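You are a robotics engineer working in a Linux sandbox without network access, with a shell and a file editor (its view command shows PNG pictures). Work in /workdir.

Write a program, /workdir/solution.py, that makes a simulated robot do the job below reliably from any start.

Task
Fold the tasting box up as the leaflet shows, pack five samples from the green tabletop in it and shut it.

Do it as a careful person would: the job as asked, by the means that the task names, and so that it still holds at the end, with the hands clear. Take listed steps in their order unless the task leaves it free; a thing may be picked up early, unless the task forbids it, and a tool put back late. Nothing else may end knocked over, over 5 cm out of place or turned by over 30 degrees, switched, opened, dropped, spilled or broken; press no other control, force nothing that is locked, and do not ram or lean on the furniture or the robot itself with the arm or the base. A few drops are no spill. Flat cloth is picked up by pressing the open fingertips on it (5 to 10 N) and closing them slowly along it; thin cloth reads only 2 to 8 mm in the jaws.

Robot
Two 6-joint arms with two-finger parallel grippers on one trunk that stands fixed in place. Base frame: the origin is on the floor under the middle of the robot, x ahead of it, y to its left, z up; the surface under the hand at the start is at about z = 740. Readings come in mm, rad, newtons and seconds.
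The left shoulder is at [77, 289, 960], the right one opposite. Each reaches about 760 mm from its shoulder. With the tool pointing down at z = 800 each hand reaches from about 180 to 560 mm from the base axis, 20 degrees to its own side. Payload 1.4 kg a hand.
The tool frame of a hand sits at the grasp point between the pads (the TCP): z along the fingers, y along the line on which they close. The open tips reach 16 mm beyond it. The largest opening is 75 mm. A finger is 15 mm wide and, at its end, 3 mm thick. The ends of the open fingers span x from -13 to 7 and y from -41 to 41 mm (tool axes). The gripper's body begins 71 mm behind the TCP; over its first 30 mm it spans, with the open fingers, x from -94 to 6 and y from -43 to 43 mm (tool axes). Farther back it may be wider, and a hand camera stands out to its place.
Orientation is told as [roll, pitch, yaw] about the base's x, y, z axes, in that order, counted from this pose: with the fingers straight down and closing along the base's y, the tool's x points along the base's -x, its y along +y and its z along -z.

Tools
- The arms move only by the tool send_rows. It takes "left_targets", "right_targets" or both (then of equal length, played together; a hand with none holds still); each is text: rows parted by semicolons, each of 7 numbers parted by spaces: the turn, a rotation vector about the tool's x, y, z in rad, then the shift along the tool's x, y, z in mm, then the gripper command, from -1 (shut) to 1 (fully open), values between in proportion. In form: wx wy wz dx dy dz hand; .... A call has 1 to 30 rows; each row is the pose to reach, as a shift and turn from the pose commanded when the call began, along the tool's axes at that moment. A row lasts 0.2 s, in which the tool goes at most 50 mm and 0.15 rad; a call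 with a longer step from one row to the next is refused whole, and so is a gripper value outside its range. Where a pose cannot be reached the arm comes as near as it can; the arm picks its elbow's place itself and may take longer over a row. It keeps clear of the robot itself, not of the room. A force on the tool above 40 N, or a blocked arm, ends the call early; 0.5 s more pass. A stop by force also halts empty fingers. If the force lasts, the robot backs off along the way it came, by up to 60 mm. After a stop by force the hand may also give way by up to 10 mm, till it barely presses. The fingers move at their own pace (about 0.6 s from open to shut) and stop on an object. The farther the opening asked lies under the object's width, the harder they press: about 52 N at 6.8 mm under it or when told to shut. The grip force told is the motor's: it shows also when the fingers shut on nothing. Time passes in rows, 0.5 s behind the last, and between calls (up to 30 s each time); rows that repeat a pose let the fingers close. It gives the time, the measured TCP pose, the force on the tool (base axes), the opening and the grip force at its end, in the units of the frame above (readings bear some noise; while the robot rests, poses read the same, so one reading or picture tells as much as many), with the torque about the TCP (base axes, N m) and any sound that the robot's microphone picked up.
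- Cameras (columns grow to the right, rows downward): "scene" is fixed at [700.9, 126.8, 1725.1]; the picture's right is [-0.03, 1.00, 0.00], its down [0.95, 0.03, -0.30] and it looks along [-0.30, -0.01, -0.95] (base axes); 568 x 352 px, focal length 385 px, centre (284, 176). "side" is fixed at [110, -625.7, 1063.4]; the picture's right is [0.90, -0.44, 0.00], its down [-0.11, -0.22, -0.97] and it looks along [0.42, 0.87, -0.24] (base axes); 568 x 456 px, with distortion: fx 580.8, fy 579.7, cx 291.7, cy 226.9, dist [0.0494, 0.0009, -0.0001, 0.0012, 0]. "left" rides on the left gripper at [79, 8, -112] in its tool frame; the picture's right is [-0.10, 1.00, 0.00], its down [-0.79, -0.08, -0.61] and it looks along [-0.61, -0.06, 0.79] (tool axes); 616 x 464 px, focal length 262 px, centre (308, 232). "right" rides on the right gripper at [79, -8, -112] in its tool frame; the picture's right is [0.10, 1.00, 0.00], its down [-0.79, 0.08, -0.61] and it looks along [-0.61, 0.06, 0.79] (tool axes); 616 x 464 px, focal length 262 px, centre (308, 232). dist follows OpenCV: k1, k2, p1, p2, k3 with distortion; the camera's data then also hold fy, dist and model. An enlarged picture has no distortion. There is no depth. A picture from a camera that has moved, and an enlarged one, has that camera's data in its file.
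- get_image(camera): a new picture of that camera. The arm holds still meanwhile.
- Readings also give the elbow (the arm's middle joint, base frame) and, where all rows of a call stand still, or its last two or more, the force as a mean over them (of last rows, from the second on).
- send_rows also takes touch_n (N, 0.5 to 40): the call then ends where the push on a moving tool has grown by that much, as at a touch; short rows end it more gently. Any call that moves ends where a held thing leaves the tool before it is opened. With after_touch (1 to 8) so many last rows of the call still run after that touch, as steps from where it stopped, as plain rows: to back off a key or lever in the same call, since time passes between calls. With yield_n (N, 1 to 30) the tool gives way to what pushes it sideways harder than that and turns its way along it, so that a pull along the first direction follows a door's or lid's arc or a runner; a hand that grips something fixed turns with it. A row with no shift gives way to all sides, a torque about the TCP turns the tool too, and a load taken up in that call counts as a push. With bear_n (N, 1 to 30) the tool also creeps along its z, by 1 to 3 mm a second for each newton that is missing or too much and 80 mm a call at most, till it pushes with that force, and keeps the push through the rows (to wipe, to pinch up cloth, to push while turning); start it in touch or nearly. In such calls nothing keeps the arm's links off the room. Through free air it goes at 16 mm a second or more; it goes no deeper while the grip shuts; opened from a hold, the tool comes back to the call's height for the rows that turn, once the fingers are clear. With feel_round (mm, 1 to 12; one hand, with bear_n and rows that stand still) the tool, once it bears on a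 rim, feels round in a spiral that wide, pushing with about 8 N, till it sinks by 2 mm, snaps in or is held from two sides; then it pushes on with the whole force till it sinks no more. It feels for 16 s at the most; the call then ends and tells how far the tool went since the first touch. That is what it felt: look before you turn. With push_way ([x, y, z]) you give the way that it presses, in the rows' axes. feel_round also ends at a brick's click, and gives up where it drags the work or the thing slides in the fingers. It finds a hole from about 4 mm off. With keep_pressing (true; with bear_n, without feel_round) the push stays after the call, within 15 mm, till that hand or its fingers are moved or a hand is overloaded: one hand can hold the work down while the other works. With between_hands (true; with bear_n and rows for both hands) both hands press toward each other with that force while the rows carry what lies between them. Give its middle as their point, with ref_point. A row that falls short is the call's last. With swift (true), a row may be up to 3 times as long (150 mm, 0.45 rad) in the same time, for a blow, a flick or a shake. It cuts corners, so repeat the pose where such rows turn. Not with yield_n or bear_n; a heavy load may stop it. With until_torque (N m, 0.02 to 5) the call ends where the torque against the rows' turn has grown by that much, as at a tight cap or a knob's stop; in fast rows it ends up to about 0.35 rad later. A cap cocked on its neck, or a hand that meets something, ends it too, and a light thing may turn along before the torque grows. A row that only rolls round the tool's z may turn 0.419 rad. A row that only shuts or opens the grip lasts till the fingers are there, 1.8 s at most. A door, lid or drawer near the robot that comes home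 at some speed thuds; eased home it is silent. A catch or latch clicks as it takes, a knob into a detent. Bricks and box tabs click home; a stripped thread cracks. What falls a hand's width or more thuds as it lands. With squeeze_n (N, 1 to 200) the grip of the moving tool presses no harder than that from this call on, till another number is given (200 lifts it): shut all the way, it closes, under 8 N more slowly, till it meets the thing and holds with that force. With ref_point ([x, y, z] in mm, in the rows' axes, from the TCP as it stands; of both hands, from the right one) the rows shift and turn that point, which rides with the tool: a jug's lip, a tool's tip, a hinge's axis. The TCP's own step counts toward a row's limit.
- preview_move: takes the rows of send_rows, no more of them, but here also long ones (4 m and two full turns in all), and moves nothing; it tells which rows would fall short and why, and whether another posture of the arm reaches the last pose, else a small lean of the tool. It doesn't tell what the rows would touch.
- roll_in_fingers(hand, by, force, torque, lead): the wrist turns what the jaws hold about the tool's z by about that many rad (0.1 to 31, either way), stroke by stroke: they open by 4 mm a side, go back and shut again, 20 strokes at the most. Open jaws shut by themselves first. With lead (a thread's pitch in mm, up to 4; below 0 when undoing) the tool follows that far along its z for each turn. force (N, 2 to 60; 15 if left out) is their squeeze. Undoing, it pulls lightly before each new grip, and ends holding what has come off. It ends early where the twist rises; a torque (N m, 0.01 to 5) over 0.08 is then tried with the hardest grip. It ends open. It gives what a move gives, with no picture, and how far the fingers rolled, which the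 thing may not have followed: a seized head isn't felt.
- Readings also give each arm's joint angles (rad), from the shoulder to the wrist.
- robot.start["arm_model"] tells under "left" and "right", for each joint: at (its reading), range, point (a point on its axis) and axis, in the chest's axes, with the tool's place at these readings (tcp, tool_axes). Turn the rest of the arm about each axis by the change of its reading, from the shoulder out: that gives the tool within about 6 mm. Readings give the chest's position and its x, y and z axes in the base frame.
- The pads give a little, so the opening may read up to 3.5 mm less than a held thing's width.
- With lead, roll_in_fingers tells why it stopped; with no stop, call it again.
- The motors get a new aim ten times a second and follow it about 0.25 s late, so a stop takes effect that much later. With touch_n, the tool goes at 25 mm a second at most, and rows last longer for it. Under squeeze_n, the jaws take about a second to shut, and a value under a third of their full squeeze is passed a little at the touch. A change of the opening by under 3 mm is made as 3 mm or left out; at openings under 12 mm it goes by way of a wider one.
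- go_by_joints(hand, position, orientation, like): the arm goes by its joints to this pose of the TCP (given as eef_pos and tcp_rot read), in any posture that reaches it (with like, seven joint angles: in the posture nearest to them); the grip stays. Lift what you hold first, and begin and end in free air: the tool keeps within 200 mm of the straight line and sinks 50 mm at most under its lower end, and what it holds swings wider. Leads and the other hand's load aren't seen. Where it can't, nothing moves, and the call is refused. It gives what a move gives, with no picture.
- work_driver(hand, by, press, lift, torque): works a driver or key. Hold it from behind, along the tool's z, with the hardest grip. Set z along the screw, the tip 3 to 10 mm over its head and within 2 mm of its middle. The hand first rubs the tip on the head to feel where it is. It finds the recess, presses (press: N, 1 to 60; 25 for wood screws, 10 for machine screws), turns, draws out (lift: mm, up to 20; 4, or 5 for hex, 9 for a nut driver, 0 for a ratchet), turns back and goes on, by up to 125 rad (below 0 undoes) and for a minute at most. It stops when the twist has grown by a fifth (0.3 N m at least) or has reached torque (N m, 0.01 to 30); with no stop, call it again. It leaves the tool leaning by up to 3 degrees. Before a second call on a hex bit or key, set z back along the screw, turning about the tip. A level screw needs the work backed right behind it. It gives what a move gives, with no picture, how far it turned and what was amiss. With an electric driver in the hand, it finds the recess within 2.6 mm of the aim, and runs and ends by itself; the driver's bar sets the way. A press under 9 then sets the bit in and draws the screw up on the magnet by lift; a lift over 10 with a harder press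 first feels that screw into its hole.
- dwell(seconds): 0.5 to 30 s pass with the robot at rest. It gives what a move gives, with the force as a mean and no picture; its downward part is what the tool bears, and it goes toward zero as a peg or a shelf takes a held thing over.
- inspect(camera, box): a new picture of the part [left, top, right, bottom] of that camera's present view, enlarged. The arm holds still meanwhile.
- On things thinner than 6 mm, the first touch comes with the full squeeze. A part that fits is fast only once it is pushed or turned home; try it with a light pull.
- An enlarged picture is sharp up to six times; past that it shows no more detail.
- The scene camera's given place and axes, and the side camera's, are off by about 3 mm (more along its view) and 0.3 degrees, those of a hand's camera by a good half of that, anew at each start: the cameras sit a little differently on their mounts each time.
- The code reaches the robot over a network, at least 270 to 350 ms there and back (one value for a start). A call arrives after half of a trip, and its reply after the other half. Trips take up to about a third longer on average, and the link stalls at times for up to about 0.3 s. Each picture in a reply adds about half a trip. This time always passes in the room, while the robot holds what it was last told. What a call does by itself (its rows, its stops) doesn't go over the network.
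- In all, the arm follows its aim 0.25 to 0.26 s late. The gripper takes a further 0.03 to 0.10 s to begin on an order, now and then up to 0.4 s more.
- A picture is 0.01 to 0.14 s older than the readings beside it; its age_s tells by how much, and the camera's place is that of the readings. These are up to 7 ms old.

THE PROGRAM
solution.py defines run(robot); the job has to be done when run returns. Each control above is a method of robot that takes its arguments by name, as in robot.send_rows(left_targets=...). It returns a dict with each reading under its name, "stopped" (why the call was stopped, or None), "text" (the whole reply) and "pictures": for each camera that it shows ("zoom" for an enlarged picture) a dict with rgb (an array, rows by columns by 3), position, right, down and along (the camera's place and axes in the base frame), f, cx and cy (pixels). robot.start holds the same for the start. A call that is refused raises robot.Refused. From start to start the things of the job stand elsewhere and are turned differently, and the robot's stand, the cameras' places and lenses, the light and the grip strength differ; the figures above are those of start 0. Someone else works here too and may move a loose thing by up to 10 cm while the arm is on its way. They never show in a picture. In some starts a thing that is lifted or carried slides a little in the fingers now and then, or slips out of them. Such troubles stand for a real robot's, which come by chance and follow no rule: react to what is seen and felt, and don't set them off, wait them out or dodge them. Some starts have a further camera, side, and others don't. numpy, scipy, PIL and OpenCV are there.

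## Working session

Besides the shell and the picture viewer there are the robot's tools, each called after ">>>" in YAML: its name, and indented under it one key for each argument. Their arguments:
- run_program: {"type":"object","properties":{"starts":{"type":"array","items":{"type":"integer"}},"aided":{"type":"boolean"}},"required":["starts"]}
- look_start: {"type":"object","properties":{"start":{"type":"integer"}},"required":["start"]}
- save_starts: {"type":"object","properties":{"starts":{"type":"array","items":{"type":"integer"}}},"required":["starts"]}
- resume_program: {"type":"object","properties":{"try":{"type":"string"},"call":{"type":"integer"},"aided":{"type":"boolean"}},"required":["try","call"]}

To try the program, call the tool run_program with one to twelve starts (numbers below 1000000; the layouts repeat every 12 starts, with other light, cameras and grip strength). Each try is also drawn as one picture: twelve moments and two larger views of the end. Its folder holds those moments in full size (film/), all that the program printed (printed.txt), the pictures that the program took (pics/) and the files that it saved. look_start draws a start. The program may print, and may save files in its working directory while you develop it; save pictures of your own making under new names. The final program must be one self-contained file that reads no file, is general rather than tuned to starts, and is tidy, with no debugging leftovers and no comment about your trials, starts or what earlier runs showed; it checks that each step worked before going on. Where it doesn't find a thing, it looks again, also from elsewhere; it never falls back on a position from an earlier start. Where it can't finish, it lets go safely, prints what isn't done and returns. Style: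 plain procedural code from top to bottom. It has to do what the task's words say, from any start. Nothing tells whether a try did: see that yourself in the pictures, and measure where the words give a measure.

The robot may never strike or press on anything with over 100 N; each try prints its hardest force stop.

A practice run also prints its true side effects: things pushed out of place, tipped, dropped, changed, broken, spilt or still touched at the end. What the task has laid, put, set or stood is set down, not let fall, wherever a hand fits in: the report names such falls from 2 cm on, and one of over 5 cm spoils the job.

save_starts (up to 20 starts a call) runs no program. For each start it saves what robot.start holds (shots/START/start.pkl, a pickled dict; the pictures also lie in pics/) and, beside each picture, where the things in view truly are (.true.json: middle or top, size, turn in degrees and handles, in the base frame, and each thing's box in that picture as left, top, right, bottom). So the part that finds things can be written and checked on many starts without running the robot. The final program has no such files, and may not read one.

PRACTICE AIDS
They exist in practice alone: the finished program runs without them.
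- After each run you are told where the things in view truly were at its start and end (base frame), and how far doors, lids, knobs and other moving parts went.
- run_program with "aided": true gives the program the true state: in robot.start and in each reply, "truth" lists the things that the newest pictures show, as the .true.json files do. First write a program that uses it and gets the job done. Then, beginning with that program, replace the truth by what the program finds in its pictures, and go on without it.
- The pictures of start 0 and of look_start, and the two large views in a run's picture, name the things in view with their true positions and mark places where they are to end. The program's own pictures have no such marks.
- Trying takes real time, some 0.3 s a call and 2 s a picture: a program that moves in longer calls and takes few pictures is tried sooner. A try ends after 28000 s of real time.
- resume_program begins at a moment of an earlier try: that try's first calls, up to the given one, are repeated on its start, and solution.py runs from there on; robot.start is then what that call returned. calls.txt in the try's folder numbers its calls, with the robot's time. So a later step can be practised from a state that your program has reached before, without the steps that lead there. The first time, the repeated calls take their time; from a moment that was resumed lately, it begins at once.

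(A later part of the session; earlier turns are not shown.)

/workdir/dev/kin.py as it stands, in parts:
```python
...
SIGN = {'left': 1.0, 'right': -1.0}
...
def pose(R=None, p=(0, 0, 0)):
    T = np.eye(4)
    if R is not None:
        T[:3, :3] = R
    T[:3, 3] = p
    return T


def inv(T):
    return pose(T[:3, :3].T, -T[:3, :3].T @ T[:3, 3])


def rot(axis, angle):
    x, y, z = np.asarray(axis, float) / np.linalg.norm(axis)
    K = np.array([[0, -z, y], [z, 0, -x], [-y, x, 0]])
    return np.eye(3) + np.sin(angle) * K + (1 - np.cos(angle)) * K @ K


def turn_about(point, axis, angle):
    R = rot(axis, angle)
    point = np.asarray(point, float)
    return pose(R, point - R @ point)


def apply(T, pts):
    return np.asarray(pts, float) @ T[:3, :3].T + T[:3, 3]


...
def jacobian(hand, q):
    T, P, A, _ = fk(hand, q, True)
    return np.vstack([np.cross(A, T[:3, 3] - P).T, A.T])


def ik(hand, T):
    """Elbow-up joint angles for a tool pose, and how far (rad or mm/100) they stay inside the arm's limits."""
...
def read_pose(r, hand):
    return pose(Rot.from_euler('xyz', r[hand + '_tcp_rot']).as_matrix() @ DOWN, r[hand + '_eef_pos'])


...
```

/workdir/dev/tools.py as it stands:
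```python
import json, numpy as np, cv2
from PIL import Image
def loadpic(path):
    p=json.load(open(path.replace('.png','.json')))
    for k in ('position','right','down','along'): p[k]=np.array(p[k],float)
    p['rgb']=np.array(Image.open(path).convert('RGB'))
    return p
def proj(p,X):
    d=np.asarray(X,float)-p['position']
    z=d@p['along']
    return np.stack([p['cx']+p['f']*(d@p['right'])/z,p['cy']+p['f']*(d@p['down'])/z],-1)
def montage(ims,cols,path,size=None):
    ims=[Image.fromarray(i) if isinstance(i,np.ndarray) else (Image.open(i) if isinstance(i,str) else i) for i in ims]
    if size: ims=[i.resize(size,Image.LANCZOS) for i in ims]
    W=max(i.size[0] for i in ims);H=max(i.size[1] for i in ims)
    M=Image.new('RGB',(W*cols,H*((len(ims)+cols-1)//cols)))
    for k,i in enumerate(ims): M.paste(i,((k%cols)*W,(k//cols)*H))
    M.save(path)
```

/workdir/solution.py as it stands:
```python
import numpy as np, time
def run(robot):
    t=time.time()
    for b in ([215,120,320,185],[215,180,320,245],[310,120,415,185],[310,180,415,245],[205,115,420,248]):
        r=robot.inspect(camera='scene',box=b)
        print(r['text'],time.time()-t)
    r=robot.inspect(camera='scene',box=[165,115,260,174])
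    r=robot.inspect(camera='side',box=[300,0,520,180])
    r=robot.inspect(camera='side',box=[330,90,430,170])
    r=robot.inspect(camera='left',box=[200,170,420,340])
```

View /tmp/a.png

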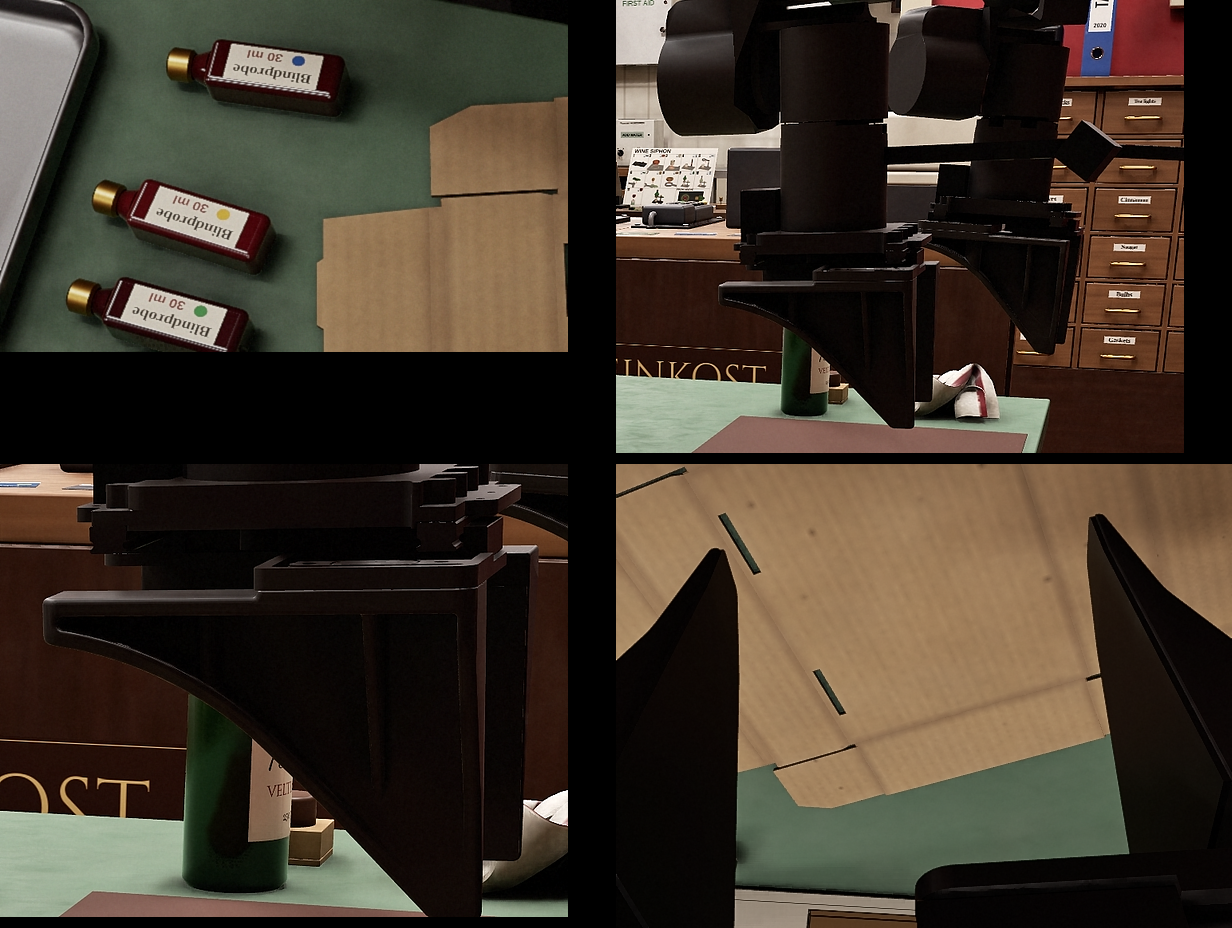

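```bash
cd /workdir; cat > dev/move0.py <<'E'
import pickle, time
from types import SimpleNamespace
S = SimpleNamespace()

def begin(robot):
    S.robot = robot
    S.last = robot.start
    S.cmd = {h: read_pose(robot.start, h) for h in SIGN}
    S.grip = {h: robot.start[h + '_gripper_width'] / 37.5 - 1 for h in SIGN}
    S.grip = {h: float(np.clip(g, -1, 1)) for h, g in S.grip.items()}
    S.log = []

def blend(A, B, f):
    w = Rot.from_matrix(A[:3, :3].T @ B[:3, :3]).as_rotvec()
    return pose(A[:3, :3] @ Rot.from_rotvec(w * f).as_matrix(), A[:3, 3] + f * (B[:3, 3] - A[:3, 3]))

def gap(A, B):
    return np.linalg.norm(A[:3, 3] - B[:3, 3]), Rot.from_matrix(A[:3, :3].T @ B[:3, :3]).magnitude()

def send(paths, grips=None, **kw):
    n = max(len(p) for p in paths.values())
    for k in range(0, n, 30):
        args = {}
        for h, p in paths.items():
            p = (list(p) + [p[-1]] * n)[:n][k:k + 30]
            if grips and h in grips: S.grip[h] = grips[h]
            rows = []
            for T in p:
                D = inv(S.cmd[h]) @ T
                w = Rot.from_matrix(D[:3, :3]).as_rotvec()
                rows.append('%.5f %.5f %.5f %.3f %.3f %.3f %.3f' % (*w, *D[:3, 3], S.grip[h]))
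            args[h + '_targets'] = ';'.join(rows)
            S.cmd[h] = p[-1]
        S.last = S.robot.send_rows(**args, **kw)
        note('rows')
        if S.last['stopped']: print('STOP', S.last['stopped'])
        extra=[k for k in S.last if 'short' in k or 'sound' in k]
        if extra: print({k:S.last[k] for k in extra})
    return S.last

def note(kind, **kw):
    S.log.append(dict(kind=kind, n=S.robot._n if False else 0, cmd={h: S.cmd[h].copy() for h in SIGN}, r={k: v for k, v in S.last.items() if k not in ('pictures',)}, **kw))

def line(A, B, mm=30, rad=0.12):
    d, a = gap(A, B)
    n = int(max(1, np.ceil(d / mm), np.ceil(a / rad)))
    return [blend(A, B, (k + 1) / n) for k in range(n)]

def tool(p, yaw=0, tilt=0, toward=0):
    """fingers down, turned by yaw, then tilted so that they point toward the azimuth given (degrees)"""
    a = np.radians(toward)
    R = rot([np.sin(a), -np.cos(a), 0], np.radians(tilt)) @ rot([0, 0, 1], np.radians(yaw)) @ DOWN
    return pose(R, p)

def save():
    pickle.dump(S.log, open('log.pkl', 'wb'))
E
cat > dev/exp_id.py <<'E'
def run(robot):
    begin(robot)
    rng = np.random.default_rng(1)
    try:
      for h, o in (('left', 'right'), ('right', 'left')):
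        s = SIGN[h]
        send({o: line(S.cmd[o], tool([280, -s * 380, 1000])), h: line(S.cmd[h], tool([330, s * 60, 950]))})
        k = 0
        while k < 30:
            az = -s * 30
            T = tool([rng.uniform(300, 480), rng.uniform(-50, 200), rng.uniform(830, 930)], az + rng.uniform(-80, 80), rng.uniform(0, 40), az + rng.uniform(-100, 100))
            p = line(S.cmd[h], T, 40, 0.14)
            if min(ik(h, t)[1] for t in p) < 0.05: continue
            k += 1
            send({h: p})
            S.last = robot.dwell(seconds=0.5)
            im = robot.get_image(camera=h)
            note('pic', hand=h, pic=im['pictures'][h])
            # small corrections, to see the stiction
            if k % 3 == 0:
                for it in range(3):
                    E = T @ inv(read_pose(S.last, h))
                    send({h: [E @ S.cmd[h]] * 2}) if gap(E @ S.cmd[h], S.cmd[h])[1] < 0.14 else None
                    print(h, it, np.round(gap(T, read_pose(S.last, h)), 3))
    finally:
        save()
E
cat > b.sh <<'E'
#!/bin/bash
cd /workdir; for f in "$@"; do cat dev/$f.py; echo; echo; done > solution.py; python3 -m py_compile solution.py
E
chmod +x b.sh; ./b.sh kin move0 exp_id
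```

```text
(no output)
```

>>> run_program:
  starts: [0]

```text
start 0: the program ran to its end; ended at 336 s after 242 calls; force stops 0; side effects: none; picture: runs/005_start0/film.png
truly, at the start (base frame, mm): tasting box middle [419.0, 137.0, 741.0], turned 5.0 degrees; sample middle [547.0, -97.0, 751.0], turned -93.0 degrees; tasting box inside top [418.0, 139.0, 743.0], turned 5.0 degrees; sample middle [363.0, -113.0, 751.0], turned -84.0 degrees; sample middle [502.0, -109.0, 751.0], turned -87.0 degrees; sample middle [447.0, -107.0, 751.0], turned -86.0 degrees; sample middle [621.0, -152.0, 751.0], turned -75.0 degrees; tasting box left side middle [297.0, 127.0, 741.0], turned to -0.0 degrees (shut 90.0, open 0.0); tasting box left front ear middle [306.0, 24.0, 741.0], turned to -0.0 degrees (shut 90.0, open 0.0); tasting box left back ear middle [288.0, 228.0, 741.0], turned to 0.0 degrees (shut 90.0, open 0.0); tasting box front wall middle [427.0, 35.0, 741.0], turned to -0.0 degrees (shut 90.0, open 0.0); tasting box wall top middle [430.0, 6.0, 741.0], turned to 0.0 degrees (shut 90.0, open 0.0); tasting box back wall middle [410.0, 239.0, 741.0], turned to 0.0 degrees (shut 90.0, open 0.0); tasting box inner wall middle [432.0, -22.0, 741.0], turned to 0.0 degrees (shut 90.0, open 0.0); tasting box left lid wing middle [291.0, 329.0, 741.0], turned to 0.0 degrees (shut 90.0, open 0.0); tasting box right side middle [540.0, 147.0, 741.0], turned to -0.0 degrees (shut 90.0, open 0.0)
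truly, at the end (base frame, mm): tasting box middle [419.0, 137.0, 741.0], turned 5.0 degrees; sample middle [547.0, -97.0, 751.0], turned -93.0 degrees; tasting box inside top [418.0, 139.0, 743.0], turned 5.0 degrees; sample middle [363.0, -113.0, 751.0], turned -84.0 degrees; sample middle [502.0, -109.0, 751.0], turned -87.0 degrees; sample middle [447.0, -107.0, 751.0], turned -86.0 degrees; sample middle [621.0, -152.0, 751.0], turned -75.0 degrees; tasting box left front ear middle [306.0, 24.0, 741.0], turned to -0.0 degrees (shut 90.0, open 0.0); tasting box inner wall middle [432.0, -22.0, 741.0], turned to 0.0 degrees (shut 90.0, open 0.0); tasting box wall top middle [430.0, 6.0, 741.0], turned to 0.0 degrees (shut 90.0, open 0.0); tasting box front wall middle [427.0, 35.0, 741.0], turned to -0.0 degrees (shut 90.0, open 0.0); tasting box left side middle [297.0, 127.0, 741.0], turned to -0.0 degrees (shut 90.0, open 0.0); tasting box right front ear middle [549.0, 45.0, 741.0], turned to -0.0 degrees (shut 90.0, open 0.0); tasting box left lid wing middle [291.0, 329.0, 741.0], turned to 0.0 degrees (shut 90.0, open 0.0); tasting box left back ear middle [288.0, 228.0, 741.0], turned to 0.0 degrees (shut 90.0, open 0.0); tasting box lid flap middle [394.0, 428.0, 741.0], turned to -0.0 degrees (shut 90.0, open 0.0)
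truly, parts that move: tasting box left side turns from 90 (shut) to 0 (open) degrees: -0 at the start, -0 to -0 on the way, -0 at the end; tasting box left front ear turns from 90 (shut) to 0 (open) degrees: -0 at the start, -0 to -0 on the way, -0 at the end; tasting box left back ear turns from 90 (shut) to 0 (open) degrees: 0 at the start, 0 to 0 on the way, 0 at the end; tasting box front wall turns from 90 (shut) to 0 (open) degrees: -0 at the start, -0 to -0 on the way, -0 at the end; tasting box wall top turns from 90 (shut) to 0 (open) degrees: 0 at the start, 0 to 0 on the way, 0 at the end; tasting box back wall turns from 90 (shut) to 0 (open) degrees: 0 at the start, 0 to 0 on the way, 0 at the end; tasting box inner wall turns from 90 (shut) to 0 (open) degrees: 0 at the start, 0 to 0 on the way, 0 at the end; tasting box left lid wing turns from 90 (shut) to 0 (open) degrees: 0 at the start, 0 to 0 on the way, 0 at the end
left 0 [2.313 0.007]
left 1 [0.978 0.004]
left 2 [1.466 0.006]
left 0 [1.357 0.003]
left 1 [1.058 0.004]
left 2 [0.493 0.003]
left 0 [0.861 0.005]
left 1 [0.107 0.003]
left 2 [1.199 0.005]
left 0 [3.638 0.011]
left 1 [1.177e+00 1.000e-03]
left 2 [1.152 0.002]
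left 0 [1.214 0.007]
left 1 [0.851 0.007]
left 2 [0.48  0.007]
left 0 [0.556 0.004]
left 1 [1.086 0.007]
left 2 [1.399 0.007]
left 0 [1.913 0.005]
left 1 [1.844 0.007]
left 2 [2.208 0.006]
left 0 [0.328 0.004]
left 1 [0.413 0.004]
left 2 [0.432 0.006]
left 0 [0.648 0.006]
left 1 [5.07  0.011]
left 2 [4.674 0.011]
left 0 [2.076 0.008]
left 1 [1.157 0.005]
left 2 [1.187 0.005]
right 0 [2.476 0.004]
right 1 [1.793 0.007]
right 2 [20.231  0.045]
right 0 [1.393 0.004]
right 1 [0.603 0.005]
right 2 [0.897 0.004]
right 0 [1.445 0.005]
right 1 [2.12  0.006]
right 2 [12.66   0.031]
right 0 [0.892 0.003]
right 1 [0.983 0.003]
right 2 [0.894 0.001]
right 0 [4.897 0.015]
right 1 [1.746 0.008]
right 2 [5.483 0.021]
right 0 [2.777 0.01 ]
right 1 [1.016 0.006]
right 2 [1.797 0.005]
right 0 [2.022 0.007]
right 1 [1.818 0.006]
right 2 [0.509 0.006]
right 0 [1.577 0.007]
right 1 [1.426 0.007]
right 2 [1.764 0.007]
right 0 [1.35  0.008]
right 1 [0.808 0.004]
right 2 [0.86  0.004]
right 0 [2.153 0.007]
right 1 [1.362 0.004]
right 2 [2.162 0.007]
```

```bash
cd /workdir; ls runs/005*; head -40 runs/005*/printed.txt
```

```text
calls.txt
film
film.png
log.pkl
pics
printed.txt
solution.py
left 0 [2.313 0.007]
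left 1 [0.978 0.004]
left 2 [1.466 0.006]
left 0 [1.357 0.003]
left 1 [1.058 0.004]
left 2 [0.493 0.003]
left 0 [0.861 0.005]
left 1 [0.107 0.003]
left 2 [1.199 0.005]
left 0 [3.638 0.011]
left 1 [1.177e+00 1.000e-03]
left 2 [1.152 0.002]
left 0 [1.214 0.007]
left 1 [0.851 0.007]
left 2 [0.48  0.007]
left 0 [0.556 0.004]
left 1 [1.086 0.007]
left 2 [1.399 0.007]
left 0 [1.913 0.005]
left 1 [1.844 0.007]
left 2 [2.208 0.006]
left 0 [0.328 0.004]
left 1 [0.413 0.004]
left 2 [0.432 0.006]
left 0 [0.648 0.006]
left 1 [5.07  0.011]
left 2 [4.674 0.011]
left 0 [2.076 0.008]
left 1 [1.157 0.005]
left 2 [1.187 0.005]
right 0 [2.476 0.004]
right 1 [1.793 0.007]
right 2 [20.231  0.045]
right 0 [1.393 0.004]
right 1 [0.603 0.005]
right 2 [0.897 0.004]
right 0 [1.445 0.005]
right 1 [2.12  0.006]
right 2 [12.66   0.031]
right 0 [0.892 0.003]
```

```bash
cd /workdir; python3 - <<'E'
import sys,pickle;sys.path.insert(0,'/workdir/dev')
from kin import *
from tools import *
np.set_printoptions(precision=3,suppress=True,linewidth=200)
L=pickle.load(open('runs/005_start0/log.pkl','rb'))
for h in SIGN:
    E=[];TAU=[];kinds=[]
    for i,e in enumerate(L):
        if (h=='left')!=(i<91): continue
        r=e['r'];q=ik(h,read_pose(r,h))[0];qc=ik(h,e['cmd'][h])[0]
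        J=jacobian(h,q);J[:3]/=1000
        F=np.r_[r.get(h+'_mean force',r[h+'_wrist_force']),r[h+'_wrist_torque']]
        E.append(qc-q);TAU.append(-J.T@F);kinds.append(e['kind'])
    E=np.array(E);TAU=np.array(TAU);m=np.array(kinds)=='pic'
    print(h,'err rms rows',E[~m].std(0),'pic',E[m].std(0),'mean',E[m].mean(0))
    for j in range(6):
        a=np.polyfit(E[m,j],TAU[m,j],1);print(j,a,np.std(TAU[m,j]-np.polyval(a,E[m,j])))
    for k in range(1,26): print(kinds[k],E[k]*1000,TAU[k])
ims=[e['pic']['rgb'] for e in L if e['kind']=='pic']
montage(ims[:6]+ims[30:36],4,'/tmp/a.png',(410,310))
E
```

```text
left err rms rows [0.005 0.023 0.018 0.027 0.019 0.026] pic [0.004 0.021 0.016 0.014 0.011 0.01 ] mean [-0.001  0.    -0.003 -0.001 -0.001 -0.   ]
0 [32.034  0.033] 0.5231481536903252
1 [-42.34   -0.279] 0.5366178044908866
2 [136.353   0.224] 1.3961436839824848
3 [-88.523  -0.331] 1.560019704318837
4 [2.758 0.051] 0.11403592840252776
5 [ 7.258 -0.032] 0.24126064206118852
rows [ -3.364  -5.663   5.754 -44.289 -22.377  25.643] [ 0.217  0.533  1.516  0.903 -0.027 -0.116]
pic [  0.88   -4.525   4.176 -11.402  -9.881  14.14 ] [ 0.206  0.608  1.658  0.976 -0.097 -0.099]
rows [  6.832  -3.739   5.845 -23.04   -4.124 -46.816] [ 0.176  0.692  1.758  1.02  -0.09   0.192]
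pic [  5.028  -3.841   5.636 -14.387  -5.748 -13.185] [-0.047  0.582  1.617  0.945 -0.008  0.168]
rows [ -3.338 -21.265  22.525  11.78  -18.895  34.667] [ 0.295  0.44   1.616  1.247 -0.19   0.067]
pic [ -3.823 -19.754  19.037   7.097 -10.835   6.45 ] [-0.085  0.582  1.902  1.403 -0.033  0.087]
rows [ -6.281 -24.335  16.089   9.738  -9.83    9.423] [-0.173  0.479  2.378  1.897 -0.033  0.105]
rows [ -5.495 -23.824  12.596  11.435  -6.234  11.671] [-0.613  0.552  2.33   1.796  0.235  0.041]
rows [ -4.087 -23.835  10.775   8.059  -3.344  13.597] [-0.19   0.078  1.535  1.409  0.023  0.072]
rows [  6.635  30.837 -31.63   41.047  17.387 -30.783] [ 0.605 -2.178 -3.677 -2.83   0.19  -0.42 ]
pic [  6.654  27.084 -22.266  10.605  11.918 -11.965] [ 1.118 -1.882 -3.599 -2.966  0.011 -0.393]
rows [  2.749 -28.501  20.734 -28.546  38.347   4.028] [-1.384  0.292  1.802  1.269  0.346  0.169]
pic [ -1.908 -20.854  11.538 -15.367  16.197   3.899] [-0.876  0.225  1.877  1.349  0.236  0.223]
rows [ -5.826  25.548 -22.189  20.653 -12.291  39.058] [ 0.752 -1.833 -3.498 -2.68  -0.132  0.165]
pic [ -5.245  23.385 -20.433  13.401 -10.23   11.035] [ 0.577 -1.714 -3.495 -2.732 -0.001  0.131]
rows [ -5.711  26.704 -29.677  19.004  -7.856  10.422] [ 0.428 -1.936 -3.87  -3.023 -0.011  0.153]
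rows [ -6.078  28.533 -29.125  18.029  -5.194   8.265] [ 0.377 -1.444 -3.185 -2.617 -0.038  0.155]
rows [ -5.166  26.64  -25.449  16.826  -3.01    7.321] [ 0.67  -1.698 -3.584 -2.888 -0.075  0.132]
rows [ -5.517 -27.16   21.675 -28.859 -22.424  27.607] [ 0.123  0.559  2.168  1.48  -0.101 -0.097]
pic [ -2.031 -25.092  16.285 -12.351  -8.703  11.798] [-0.064  0.556  2.154  1.434  0.004 -0.139]
rows [ -4.427  -0.697  10.963 -21.265  11.83   14.876] [ 0.133  0.749  1.28   0.611 -0.005 -0.037]
pic [ -4.189  -0.807   8.625 -10.97    7.156   6.548] [ 0.14   0.887  1.345  0.626  0.017 -0.042]
rows [ -6.919  22.308 -26.453  37.182 -42.23  -41.217] [-0.461 -0.684 -2.155 -1.314  0.133  0.171]
pic [ -6.415  20.403 -24.192  19.415 -13.8   -12.022] [-1.083 -0.891 -2.693 -1.655  0.369  0.13 ]
rows [ -9.176  20.167 -24.71   22.758 -18.936 -12.536] [-1.052 -0.836 -2.742 -1.749  0.359  0.182]
right err rms rows [0.004 0.027 0.023 0.028 0.02  0.028] pic [0.004 0.026 0.021 0.015 0.013 0.011] mean [-0.     0.002 -0.006 -0.    -0.002 -0.002]
0 [43.827  0.066] 0.6670090068460085
1 [-41.184  -0.571] 0.6237239421642394
2 [99.849 -0.125] 2.0086677617810516
3 [-90.62   -0.673] 1.936780615432579
4 [3.78  0.025] 0.18570147451271019
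5 [6.457 0.04 ] 0.2910687363850502
rows [  0.01  -30.215  25.861 -57.559 -15.809 -18.392] [ 0.582  0.271  2.4    1.694 -0.323 -0.214]
pic [ -0.864 -23.607  20.719 -20.135 -17.871 -18.127] [ 0.637  0.511  2.398  1.579 -0.311 -0.225]
rows [  6.326  25.051 -27.655  53.236  -4.183 -33.03 ] [-0.291 -0.99  -2.68  -1.994 -0.014 -0.012]
pic [  6.825  20.879 -21.37   10.613  -3.117 -11.693] [-0.045 -1.216 -3.216 -2.355 -0.113 -0.011]
rows [  4.3    50.795 -80.244  76.447  36.516 -25.597] [ 0.296 -1.726 -2.404 -2.086  0.121 -0.087]
pic [  0.648  52.063 -81.226  45.738  13.663  -7.781] [ 0.73  -1.991 -3.328 -3.166  0.045 -0.13 ]
rows [  1.004  39.372 -49.973  26.727  17.531  -8.462] [ 0.319 -2.091 -2.998 -2.949  0.215 -0.217]
rows [  1.172   0.662  29.561 -19.822  13.776  -9.384] [ 0.155  1.369  1.229  0.806 -0.045 -0.002]
rows [  1.035 -26.186  -3.9    -4.393  10.301 -10.022] [-0.732  1.428  3.023  3.308  0.121 -0.001]
rows [ -2.642 -29.682  21.769 -35.421 -41.014  18.217] [ 0.636  0.875  2.656  1.925 -0.17  -0.004]
pic [  1.737 -26.73   10.839 -10.066 -12.416   8.447] [ 0.601  0.688  2.718  2.09  -0.214  0.046]
rows [  4.154  27.693 -33.136  33.158  45.538  10.373] [ 0.121 -1.664 -3.272 -2.346  0.038  0.148]
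pic [  0.911  26.271 -26.166  15.356  11.035  10.27 ] [ 0.356 -1.622 -3.603 -2.716 -0.01   0.162]
rows [ -4.42  -32.028  16.835 -45.692  15.215 -60.788] [-1.156  0.182  2.307  1.706  0.687  0.203]
pic [ -2.512 -30.592  17.583 -15.125  14.429 -10.89 ] [-1.293  0.224  2.331  1.652  0.686  0.235]
rows [ -4.998 -26.999  13.49  -12.502  12.888 -15.278] [-1.022  0.634  2.58   1.694  0.571  0.221]
rows [ -6.575 -23.682   7.262  -6.869   9.105 -14.603] [-1.156  0.234  1.702  1.186  0.566  0.142]
rows [ -6.433 -21.239   4.303  -5.838   6.637 -10.544] [-0.397 -0.652  0.014  0.256  0.391 -0.073]
rows [  0.113  28.719 -19.323  79.979 -27.552  46.463] [ 0.546 -1.181 -2.333 -2.061 -0.032 -0.18 ]
pic [ -3.268  22.425  -8.616   1.603 -10.813   9.905] [ 1.036 -1.878 -3.543 -3.043  0.063 -0.29 ]
rows [ -5.737 -28.423  15.957 -33.674 -14.622  37.407] [-0.216  1.154  3.217  2.757  0.008 -0.155]
pic [ -4.71  -26.63   11.936 -11.864  -9.564   7.207] [-0.159  1.371  3.372  2.796 -0.025 -0.121]
rows [ -7.134  37.486 -40.522  40.44  -18.728  37.099] [-0.524 -2.032 -3.124 -3.072 -0.02   0.607]
pic [ -6.004  33.515 -34.066  19.827 -14.819   4.788] [-0.473 -1.306 -2.13  -2.173 -0.051  0.453]
rows [ -9.128  37.21  -42.608  22.166 -19.493   2.299] [-1.018 -2.347 -3.411 -3.367  0.035  0.674]
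```

View /tmp/a.png

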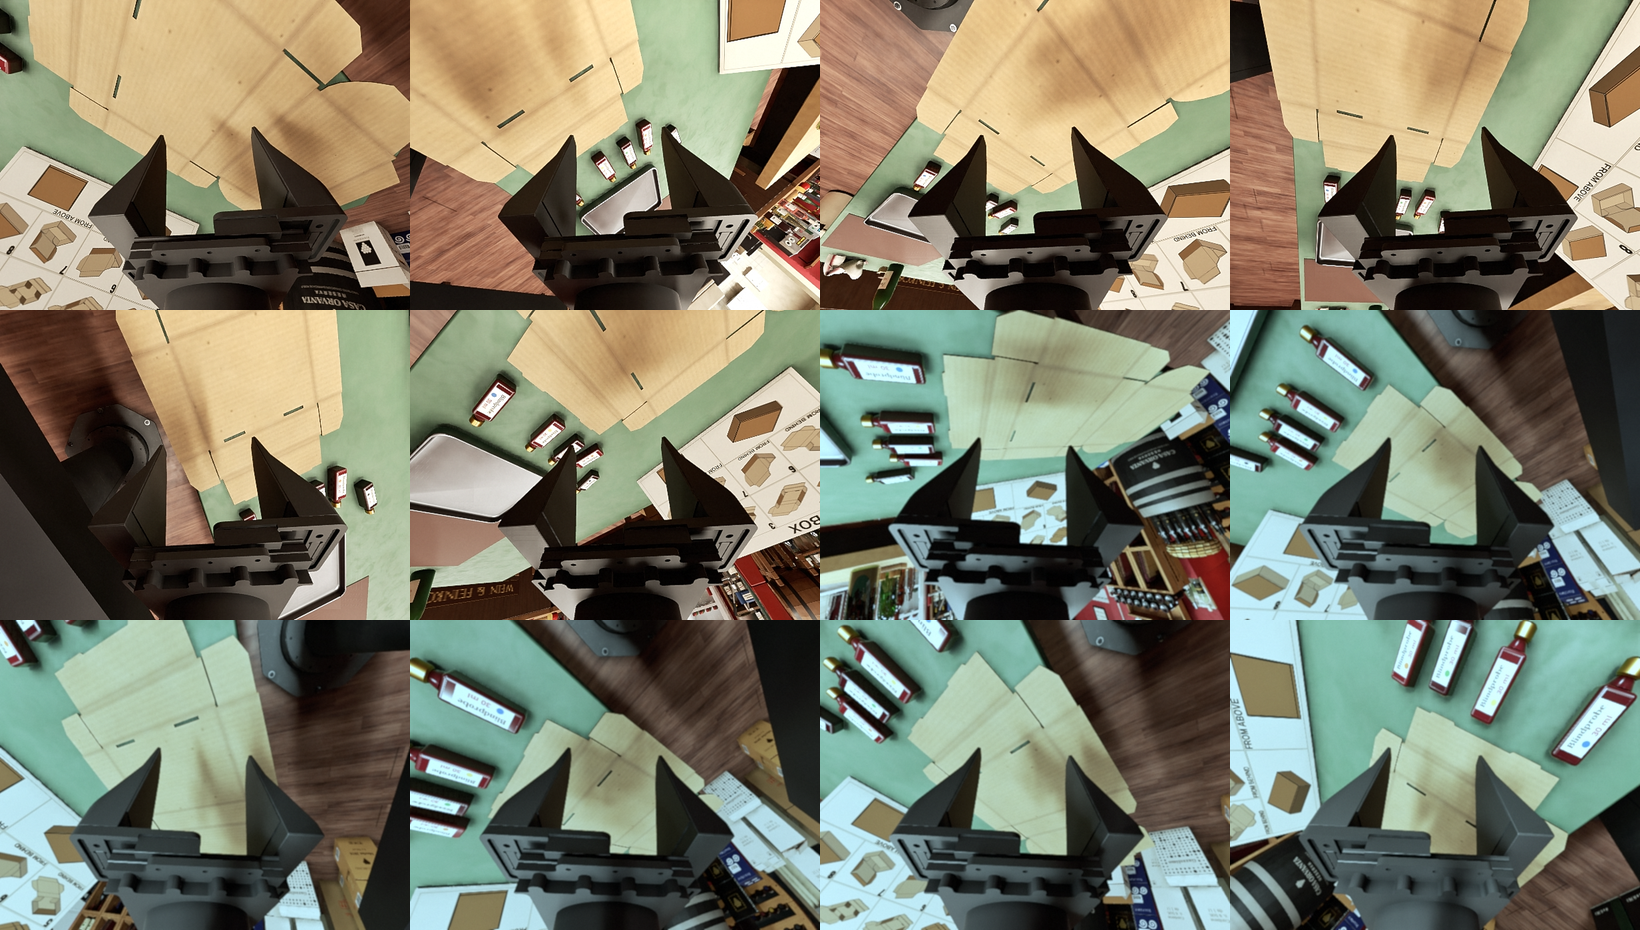

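```bash
cd /workdir
cat > dev/boxmodel.py <<'E'
CARD = 3.0


def mirrored(points):
    return points + [(-u, v) for u, v in points[::-1]]


def make_panels():
    """name: (parent, a point of the crease, the crease's axis, outline), all in the flat blank's frame."""
    panels = {
        'floor': (None, None, None, mirrored([(96.5, -76.5), (96.5, 76.5)])),
        'front': ('floor', (0, -76.5), (-1, 0), mirrored([(96.5, -76.5), (97.6, -82), (97.6, -127.5)])),
        'top': ('front', (0, -127.5), (-1, 0), mirrored([(93.6, -127.5), (93.6, -134.3)])),
        'inner': ('top', (0, -134.3), (-1, 0), mirrored([(93.5, -134.3), (90.7, -182.5), (70.5, -182.5), (68.8, -185.4), (37.2, -185.4), (35.5, -182.5)])),
        'back': ('floor', (0, 76.5), (1, 0), mirrored([(96.3, 76.5), (96.3, 127.7)])),
        'lid': ('back', (0, 127.7), (1, 0), mirrored([(92.2, 127.7), (92.2, 270.2)])),
        'flap': ('lid', (0, 270.2), (1, 0), mirrored([(86.8, 270.2), (75.3, 312.4)])),
    }
    for end, s in (('near', -1), ('far', 1)):
        def flip(points):
            return [(s * u, v) for u, v in points]
        ear = [(99.5, 73.3), (145.3, 73.3), (145.3, 112.5), (135.2, 131.8), (99.5, 131.8)]
        panels[end + ' side'] = ('floor', (s * 96.5, 0), (0, -s), flip([(96.5, -73.3), (147.3, -73.3), (147.3, 73.3), (96.5, 73.3)]))
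        panels[end + ' front ear'] = (end + ' side', (0, -73.3), (-1, 0), flip([(u, -v) for u, v in ear]))
        panels[end + ' back ear'] = (end + ' side', (0, 73.3), (1, 0), flip(ear))
        panels[end + ' wing'] = ('lid', (s * 92.2, 0), (0, -s), flip([(92.2, 134), (100.5, 135.5), (109, 141), (117.5, 151), (126, 164), (134.6, 180.7), (134.6, 246.7), (92.2, 263)]))
    return panels


PANELS = make_panels()
SLOTS = [[(s * 35, -71.8), (s * 71.3, -71.8), (s * 71.3, -67.3), (s * 35, -67.3)] for s in (-1, 1)]


def panel_poses(angles):
    """The pose of each panel in the floor's frame, for fold angles in degrees."""
    poses = {'floor': np.eye(4)}
    for name, (parent, point, axis, _) in PANELS.items():
        if parent:
            poses[name] = poses[parent] @ turn_about((*point, 0), (*axis, 0), np.radians(angles.get(name, 0.0)))
    return poses
E
cat > dev/fit0.py <<'E'
import cv2
from scipy import ndimage
from scipy.optimize import least_squares

def cam_pose(pic):
    return pose(Rot.from_matrix(np.c_[pic['right'], pic['down'], pic['along']]).as_matrix(), pic['position'])

def project(pic, Xc):
    z = np.maximum(Xc[..., 2], 1.0)
    return np.stack([pic['cx'] - 0.5 + pic['f'] * Xc[..., 0] / z, pic['cy'] - 0.5 + pic['f'] * Xc[..., 1] / z], -1)

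def flat_edges(step=5):
    P, N = [], []
    polys = [np.array(p[3], np.float32) for p in PANELS.values()]
    for k, poly in enumerate(polys + [np.array(s, np.float32) for s in SLOTS]):
        hole = k >= len(polys)
        for a, b in zip(poly, np.roll(poly, -1, 0)):
            L = np.linalg.norm(b - a)
            if L < 5: continue
            t = (b - a) / L; n = np.array([t[1], -t[0]])
            if (cv2.pointPolygonTest(poly, tuple(map(float, (a + b) / 2 + 0.3 * n)), False) > 0) != hole: n = -n
            m = max(1, int(L / step))
            for i in range(m):
                p = a + (b - a) * (i + .5) / m
                if hole or not any(cv2.pointPolygonTest(q, tuple(map(float, p + 1.0 * n)), False) >= 0 for q in polys):
                    P.append([*p, 1.5]); N.append([*n, 0])
    return np.array(P), np.array(N)

def delta(x):
    return pose(Rot.from_rotvec(x[:3]).as_matrix(), x[3:6])

def fit_flat(pic, T, mask, EP, EN, ranges=(30, 20, 12, 8, 5, 3, 3, 2)):
    """T: box in camera frame"""
    img = cv2.GaussianBlur(pic['rgb'].astype(np.float32), (0, 0), 0.7)
    feat = img[..., 0] * 0.8 + img[..., 1] * 0.3 - img[..., 2] * 0.5
    H, W = feat.shape
    for R in ranges:
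        Xc = apply(T, EP); uv = project(pic, Xc)
        tang = np.cross(EN, [0, 0, 1])
        t = project(pic, apply(T, EP + tang)) - uv; t /= np.linalg.norm(t, axis=1, keepdims=True) + 1e-9
        n = np.c_[t[:, 1], -t[:, 0]]
        n *= np.sign(((project(pic, apply(T, EP + EN)) - uv) * n).sum(1))[:, None]
        ok = (Xc[:, 2] > 20) & (uv[:, 0] > 3) & (uv[:, 0] < W - 4) & (uv[:, 1] > 3) & (uv[:, 1] < H - 4)
        s = np.arange(-R - 1, R + 1.01, 0.5)
        g = uv[ok, None] + s[None, :, None] * n[ok, None]
        prof = ndimage.map_coordinates(feat, [g[..., 1], g[..., 0]], order=1, mode='nearest')
        bad = ndimage.map_coordinates(mask.astype(np.float32), [g[..., 1], g[..., 0]], order=0, mode='nearest') > 0
        d = prof[:, :-4] - prof[:, 4:]; d[bad[:, 2:-2]] = 0
        k = np.clip(d.argmax(1), 1, d.shape[1] - 2); i = np.arange(len(k))
        den = d[i, k - 1] - 2 * d[i, k] + d[i, k + 1]
        off = s[k + 2] + 0.5 * np.clip(0.5 * (d[i, k - 1] - d[i, k + 1]) / np.minimum(den, -1e-6), -1, 1)
        good = (d[i, k] > 10) & ~bad[:, bad.shape[1] // 2]
        P, nn, tgt = EP[ok][good], n[ok][good], (uv[ok] + off[:, None] * n[ok])[good]
        if len(P) < 20: return T, 99, 0, None
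        f = lambda x: ((project(pic, apply(delta(x) @ T, P)) - tgt) * nn).sum(1)
        sol = least_squares(lambda x: np.r_[f(x), x[:3] * 10, x[3:] / 30], np.zeros(6), loss='cauchy', f_scale=max(0.5, R / 6), x_scale=[.01] * 3 + [1] * 3)
        T = delta(sol.x) @ T
    r = sol.fun[:-6]
    inl = np.abs(r) < 1
    return T, np.sqrt(np.mean(r[inl] ** 2)), inl.sum(), (P[inl], nn[inl], tgt[inl], r[inl], len(r))
E
cat > /tmp/an1.py <<'E'
import sys,pickle;sys.path.insert(0,'/workdir/dev')
for f in ('kin','tools','boxmodel','fit0'): exec(open(f'/workdir/dev/{f}.py').read())
np.set_printoptions(precision=2,suppress=True,linewidth=200)
L=pickle.load(open('/workdir/runs/005_start0/log.pkl','rb'))
EP,EN=flat_edges()
B=pose(rot([0,0,1],np.radians(4.85)),[418.6,137,741.3])
out=[];ims=[]
for h in SIGN:
    es=[e for e in L if e['kind']=='pic' and e['hand']==h]
    med=np.percentile(np.array([e['pic']['rgb'].max(2) for e in es]),80,axis=0)
    mask=med<(105 if h=='left' else 125); mask[:190]=0
    mask=cv2.dilate(mask.astype(np.uint8),np.ones((7,7)))
    for e in es:
        C=cam_pose(e['pic']);T,rms,n,dat=fit_flat(e['pic'],inv(C)@B,mask,EP,EN)
        Ct=B@inv(T);Tr=read_pose(e['r'],h);Tt=Ct@inv(C)@Tr
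        w=np.degrees(Rot.from_matrix(Tt[:3,:3]@Tr[:3,:3].T).as_rotvec())
        print(h,'%.2f'%rms,n,dat[4] if dat else 0,Tt[:3,3]-Tr[:3,3],w,'tool',Tr[:3,:3].T@w,Tr[:3,:3].T@(Tt[:3,3]-Tr[:3,3]))
        out.append(dict(h=h,C=C,Ct=Ct,Tr=Tr,Tt=Tt,rms=rms,n=n,dat=dat,cmd=e['cmd'][h],pic={k:v for k,v in e['pic'].items() if k!='rgb'}))
        im=e['pic']['rgb'].copy()
        for p in project(e['pic'],apply(T,EP)): cv2.circle(im,tuple(np.clip(np.round(p),-9,999).astype(int).tolist()),1,(255,0,0),-1)
        ims.append(im)
pickle.dump(out,open('/tmp/cal5.pkl','wb'))
montage(ims[:3]+ims[30:33],3,'/tmp/a.png')
E
python3 /tmp/an1.py | awk 'NR%2==1'
```

```text
left 0.27 247 249 [ 1.32 -0.34  2.04] [-0.9  -0.39  2.01] tool [ 0.91 -0.12 -2.04] [-0.8  -1.51 -1.76]
left 0.27 244 246 [-3.08 -0.44 -0.48] [-0.54 -0.38  2.09] tool [-0.01 -0.65 -2.1 ] [ 2.19 -2.24  0.28]
left 0.23 219 219 [-4.72  4.93 -4.84] [-0.91 -0.59  2.21] tool [ 0.1  -0.18 -2.46] [ 2.31 -6.74  4.39]
left 0.26 370 370 [-0.32 -1.61 -1.53] [-0.79 -0.64  2.04] tool [ 0.68 -0.29 -2.15] [ 0.9  -1.55  1.34]
left 0.22 107 107 [-2.69  3.03  0.4 ] [-0.66  0.4   1.31] tool [ 0.44 -0.35 -1.42] [ 2.2   2.45 -2.4 ]
left 0.24 212 212 [-4.24  1.31  1.68] [-0.45  0.31  1.85] tool [-0.5  -0.58 -1.77] [ 1.62 -3.85 -2.24]
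left 0.25 151 151 [-3.05  6.69 -3.81] [-0.43  0.21  2.38] tool [-0.12 -0.16 -2.42] [ 5.64 -5.43  2.69]
left 0.23 194 194 [-3.47  0.29  1.04] [-0.28  0.2   1.97] tool [-0.28 -0.52 -1.91] [ 1.89 -2.9  -1.11]
left 0.24 121 121 [-3.62  2.5  -3.04] [-0.49  0.23  1.87] tool [-0.3  -0.08 -1.92] [ 5.21 -0.75  0.93]
left 0.28 174 174 [-3.57  2.62 -3.61] [-0.59  0.05  2.05] tool [-0.02 -0.18 -2.13] [ 4.57 -2.27  2.58]
left 0.24 192 192 [-0.98  2.2  -0.24] [-0.27 -0.15  2.48] tool [ 0.03 -0.58 -2.43] [ 1.97  1.39 -0.04]
left 0.21 177 178 [ 1.78  0.02 -0.47] [-0.82 -0.35  2.2 ] tool [ 0.69 -0.06 -2.27] [-1.57 -0.72  0.65]
left 0.24 241 241 [-4.13 -0.38 -2.78] [-1.02 -0.72  2.13] tool [ 0.14 -0.7  -2.36] [ 1.45 -4.35  1.99]
left 0.23 146 146 [-3.17  3.88  2.2 ] [-0.56  0.64  1.65] tool [-0.06 -0.52 -1.78] [ 3.    0.19 -4.58]
left 0.19 115 115 [-1.53  0.45 -3.51] [-1.06  0.01  1.97] tool [-0.1  -0.02 -2.23] [ 3.14 -0.17  2.23]
right 0.29 337 355 [-0.47 -1.57 -2.58] [-2.5  -2.11  2.18] tool [ 1.65 -0.65 -3.52] [ 1.61 -2.13  1.47]
right 0.38 196 197 [ 2.73  1.56 -0.22] [-1.27 -1.07  3.31] tool [ 1.65  0.1  -3.32] [-2.6  -1.73  0.42]
right 0.32 234 242 [1.16 0.42 0.2 ] [-1.63 -1.14  3.36] tool [ 1.62 -0.12 -3.55] [-1.12 -0.56 -0.01]
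right 0.32 259 259 [2.39 4.41 0.52] [-1.28 -0.97  3.6 ] tool [ 1.77  0.62 -3.46] [-4.21 -2.58 -1.03]
right 0.28 179 179 [-4.47  2.96 -1.89] [-2.14 -1.39  3.1 ] tool [ 0.55 -1.48 -3.69] [ 5.41 -1.12  1.36]
right 0.27 151 153 [-0.75  5.05 -0.21] [-1.47  0.1   3.3 ] tool [-0.37 -2.04 -2.96] [ 2.23  3.49 -2.99]
right 0.27 352 355 [-1.07 -0.01 -3.01] [-1.53 -1.97  2.96] tool [ 1.3  -1.56 -3.3 ] [ 1.   -0.74  2.94]
right 0.36 377 380 [-0.66  1.17 -0.97] [-2.25 -2.05  2.39] tool [ 0.65  1.32 -3.58] [-0.36  1.06  1.23]
right 0.27 310 316 [-0.39  0.84 -1.36] [-1.25 -1.63  3.47] tool [ 1.73 -0.85 -3.54] [0.09 0.81 1.43]
right 0.32 311 314 [1.09 0.32 0.19] [-1.81 -1.37  2.97] tool [ 1.39  0.66 -3.4 ] [-0.8  -0.83  0.06]
right 0.30 309 319 [2.18 1.72 0.1 ] [-1.62 -0.72  3.04] tool [ 1.52 -0.73 -3.08] [-2.78 -0.    0.07]
right 0.38 175 191 [-0.89 -0.03 -5.89] [-1.99 -3.    2.08] tool [ 1.74  1.04 -3.63] [ 3.79 -0.34  4.59]
right 0.34 250 259 [ 1.63 -1.52 -1.93] [-1.3  -1.79  3.  ] tool [ 1.9  -0.06 -3.2 ] [-0.4  -2.55  1.43]
right 0.32 269 285 [-3.25  0.48 -2.87] [-2.56 -1.75  2.88] tool [ 1.3  -0.76 -3.95] [4.08 0.   1.54]
right 0.35 224 225 [-5.09  2.26 -3.71] [-1.87 -2.66  2.47] tool [ 0.87 -1.44 -3.72] [ 4.47 -3.22  3.8 ]
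```

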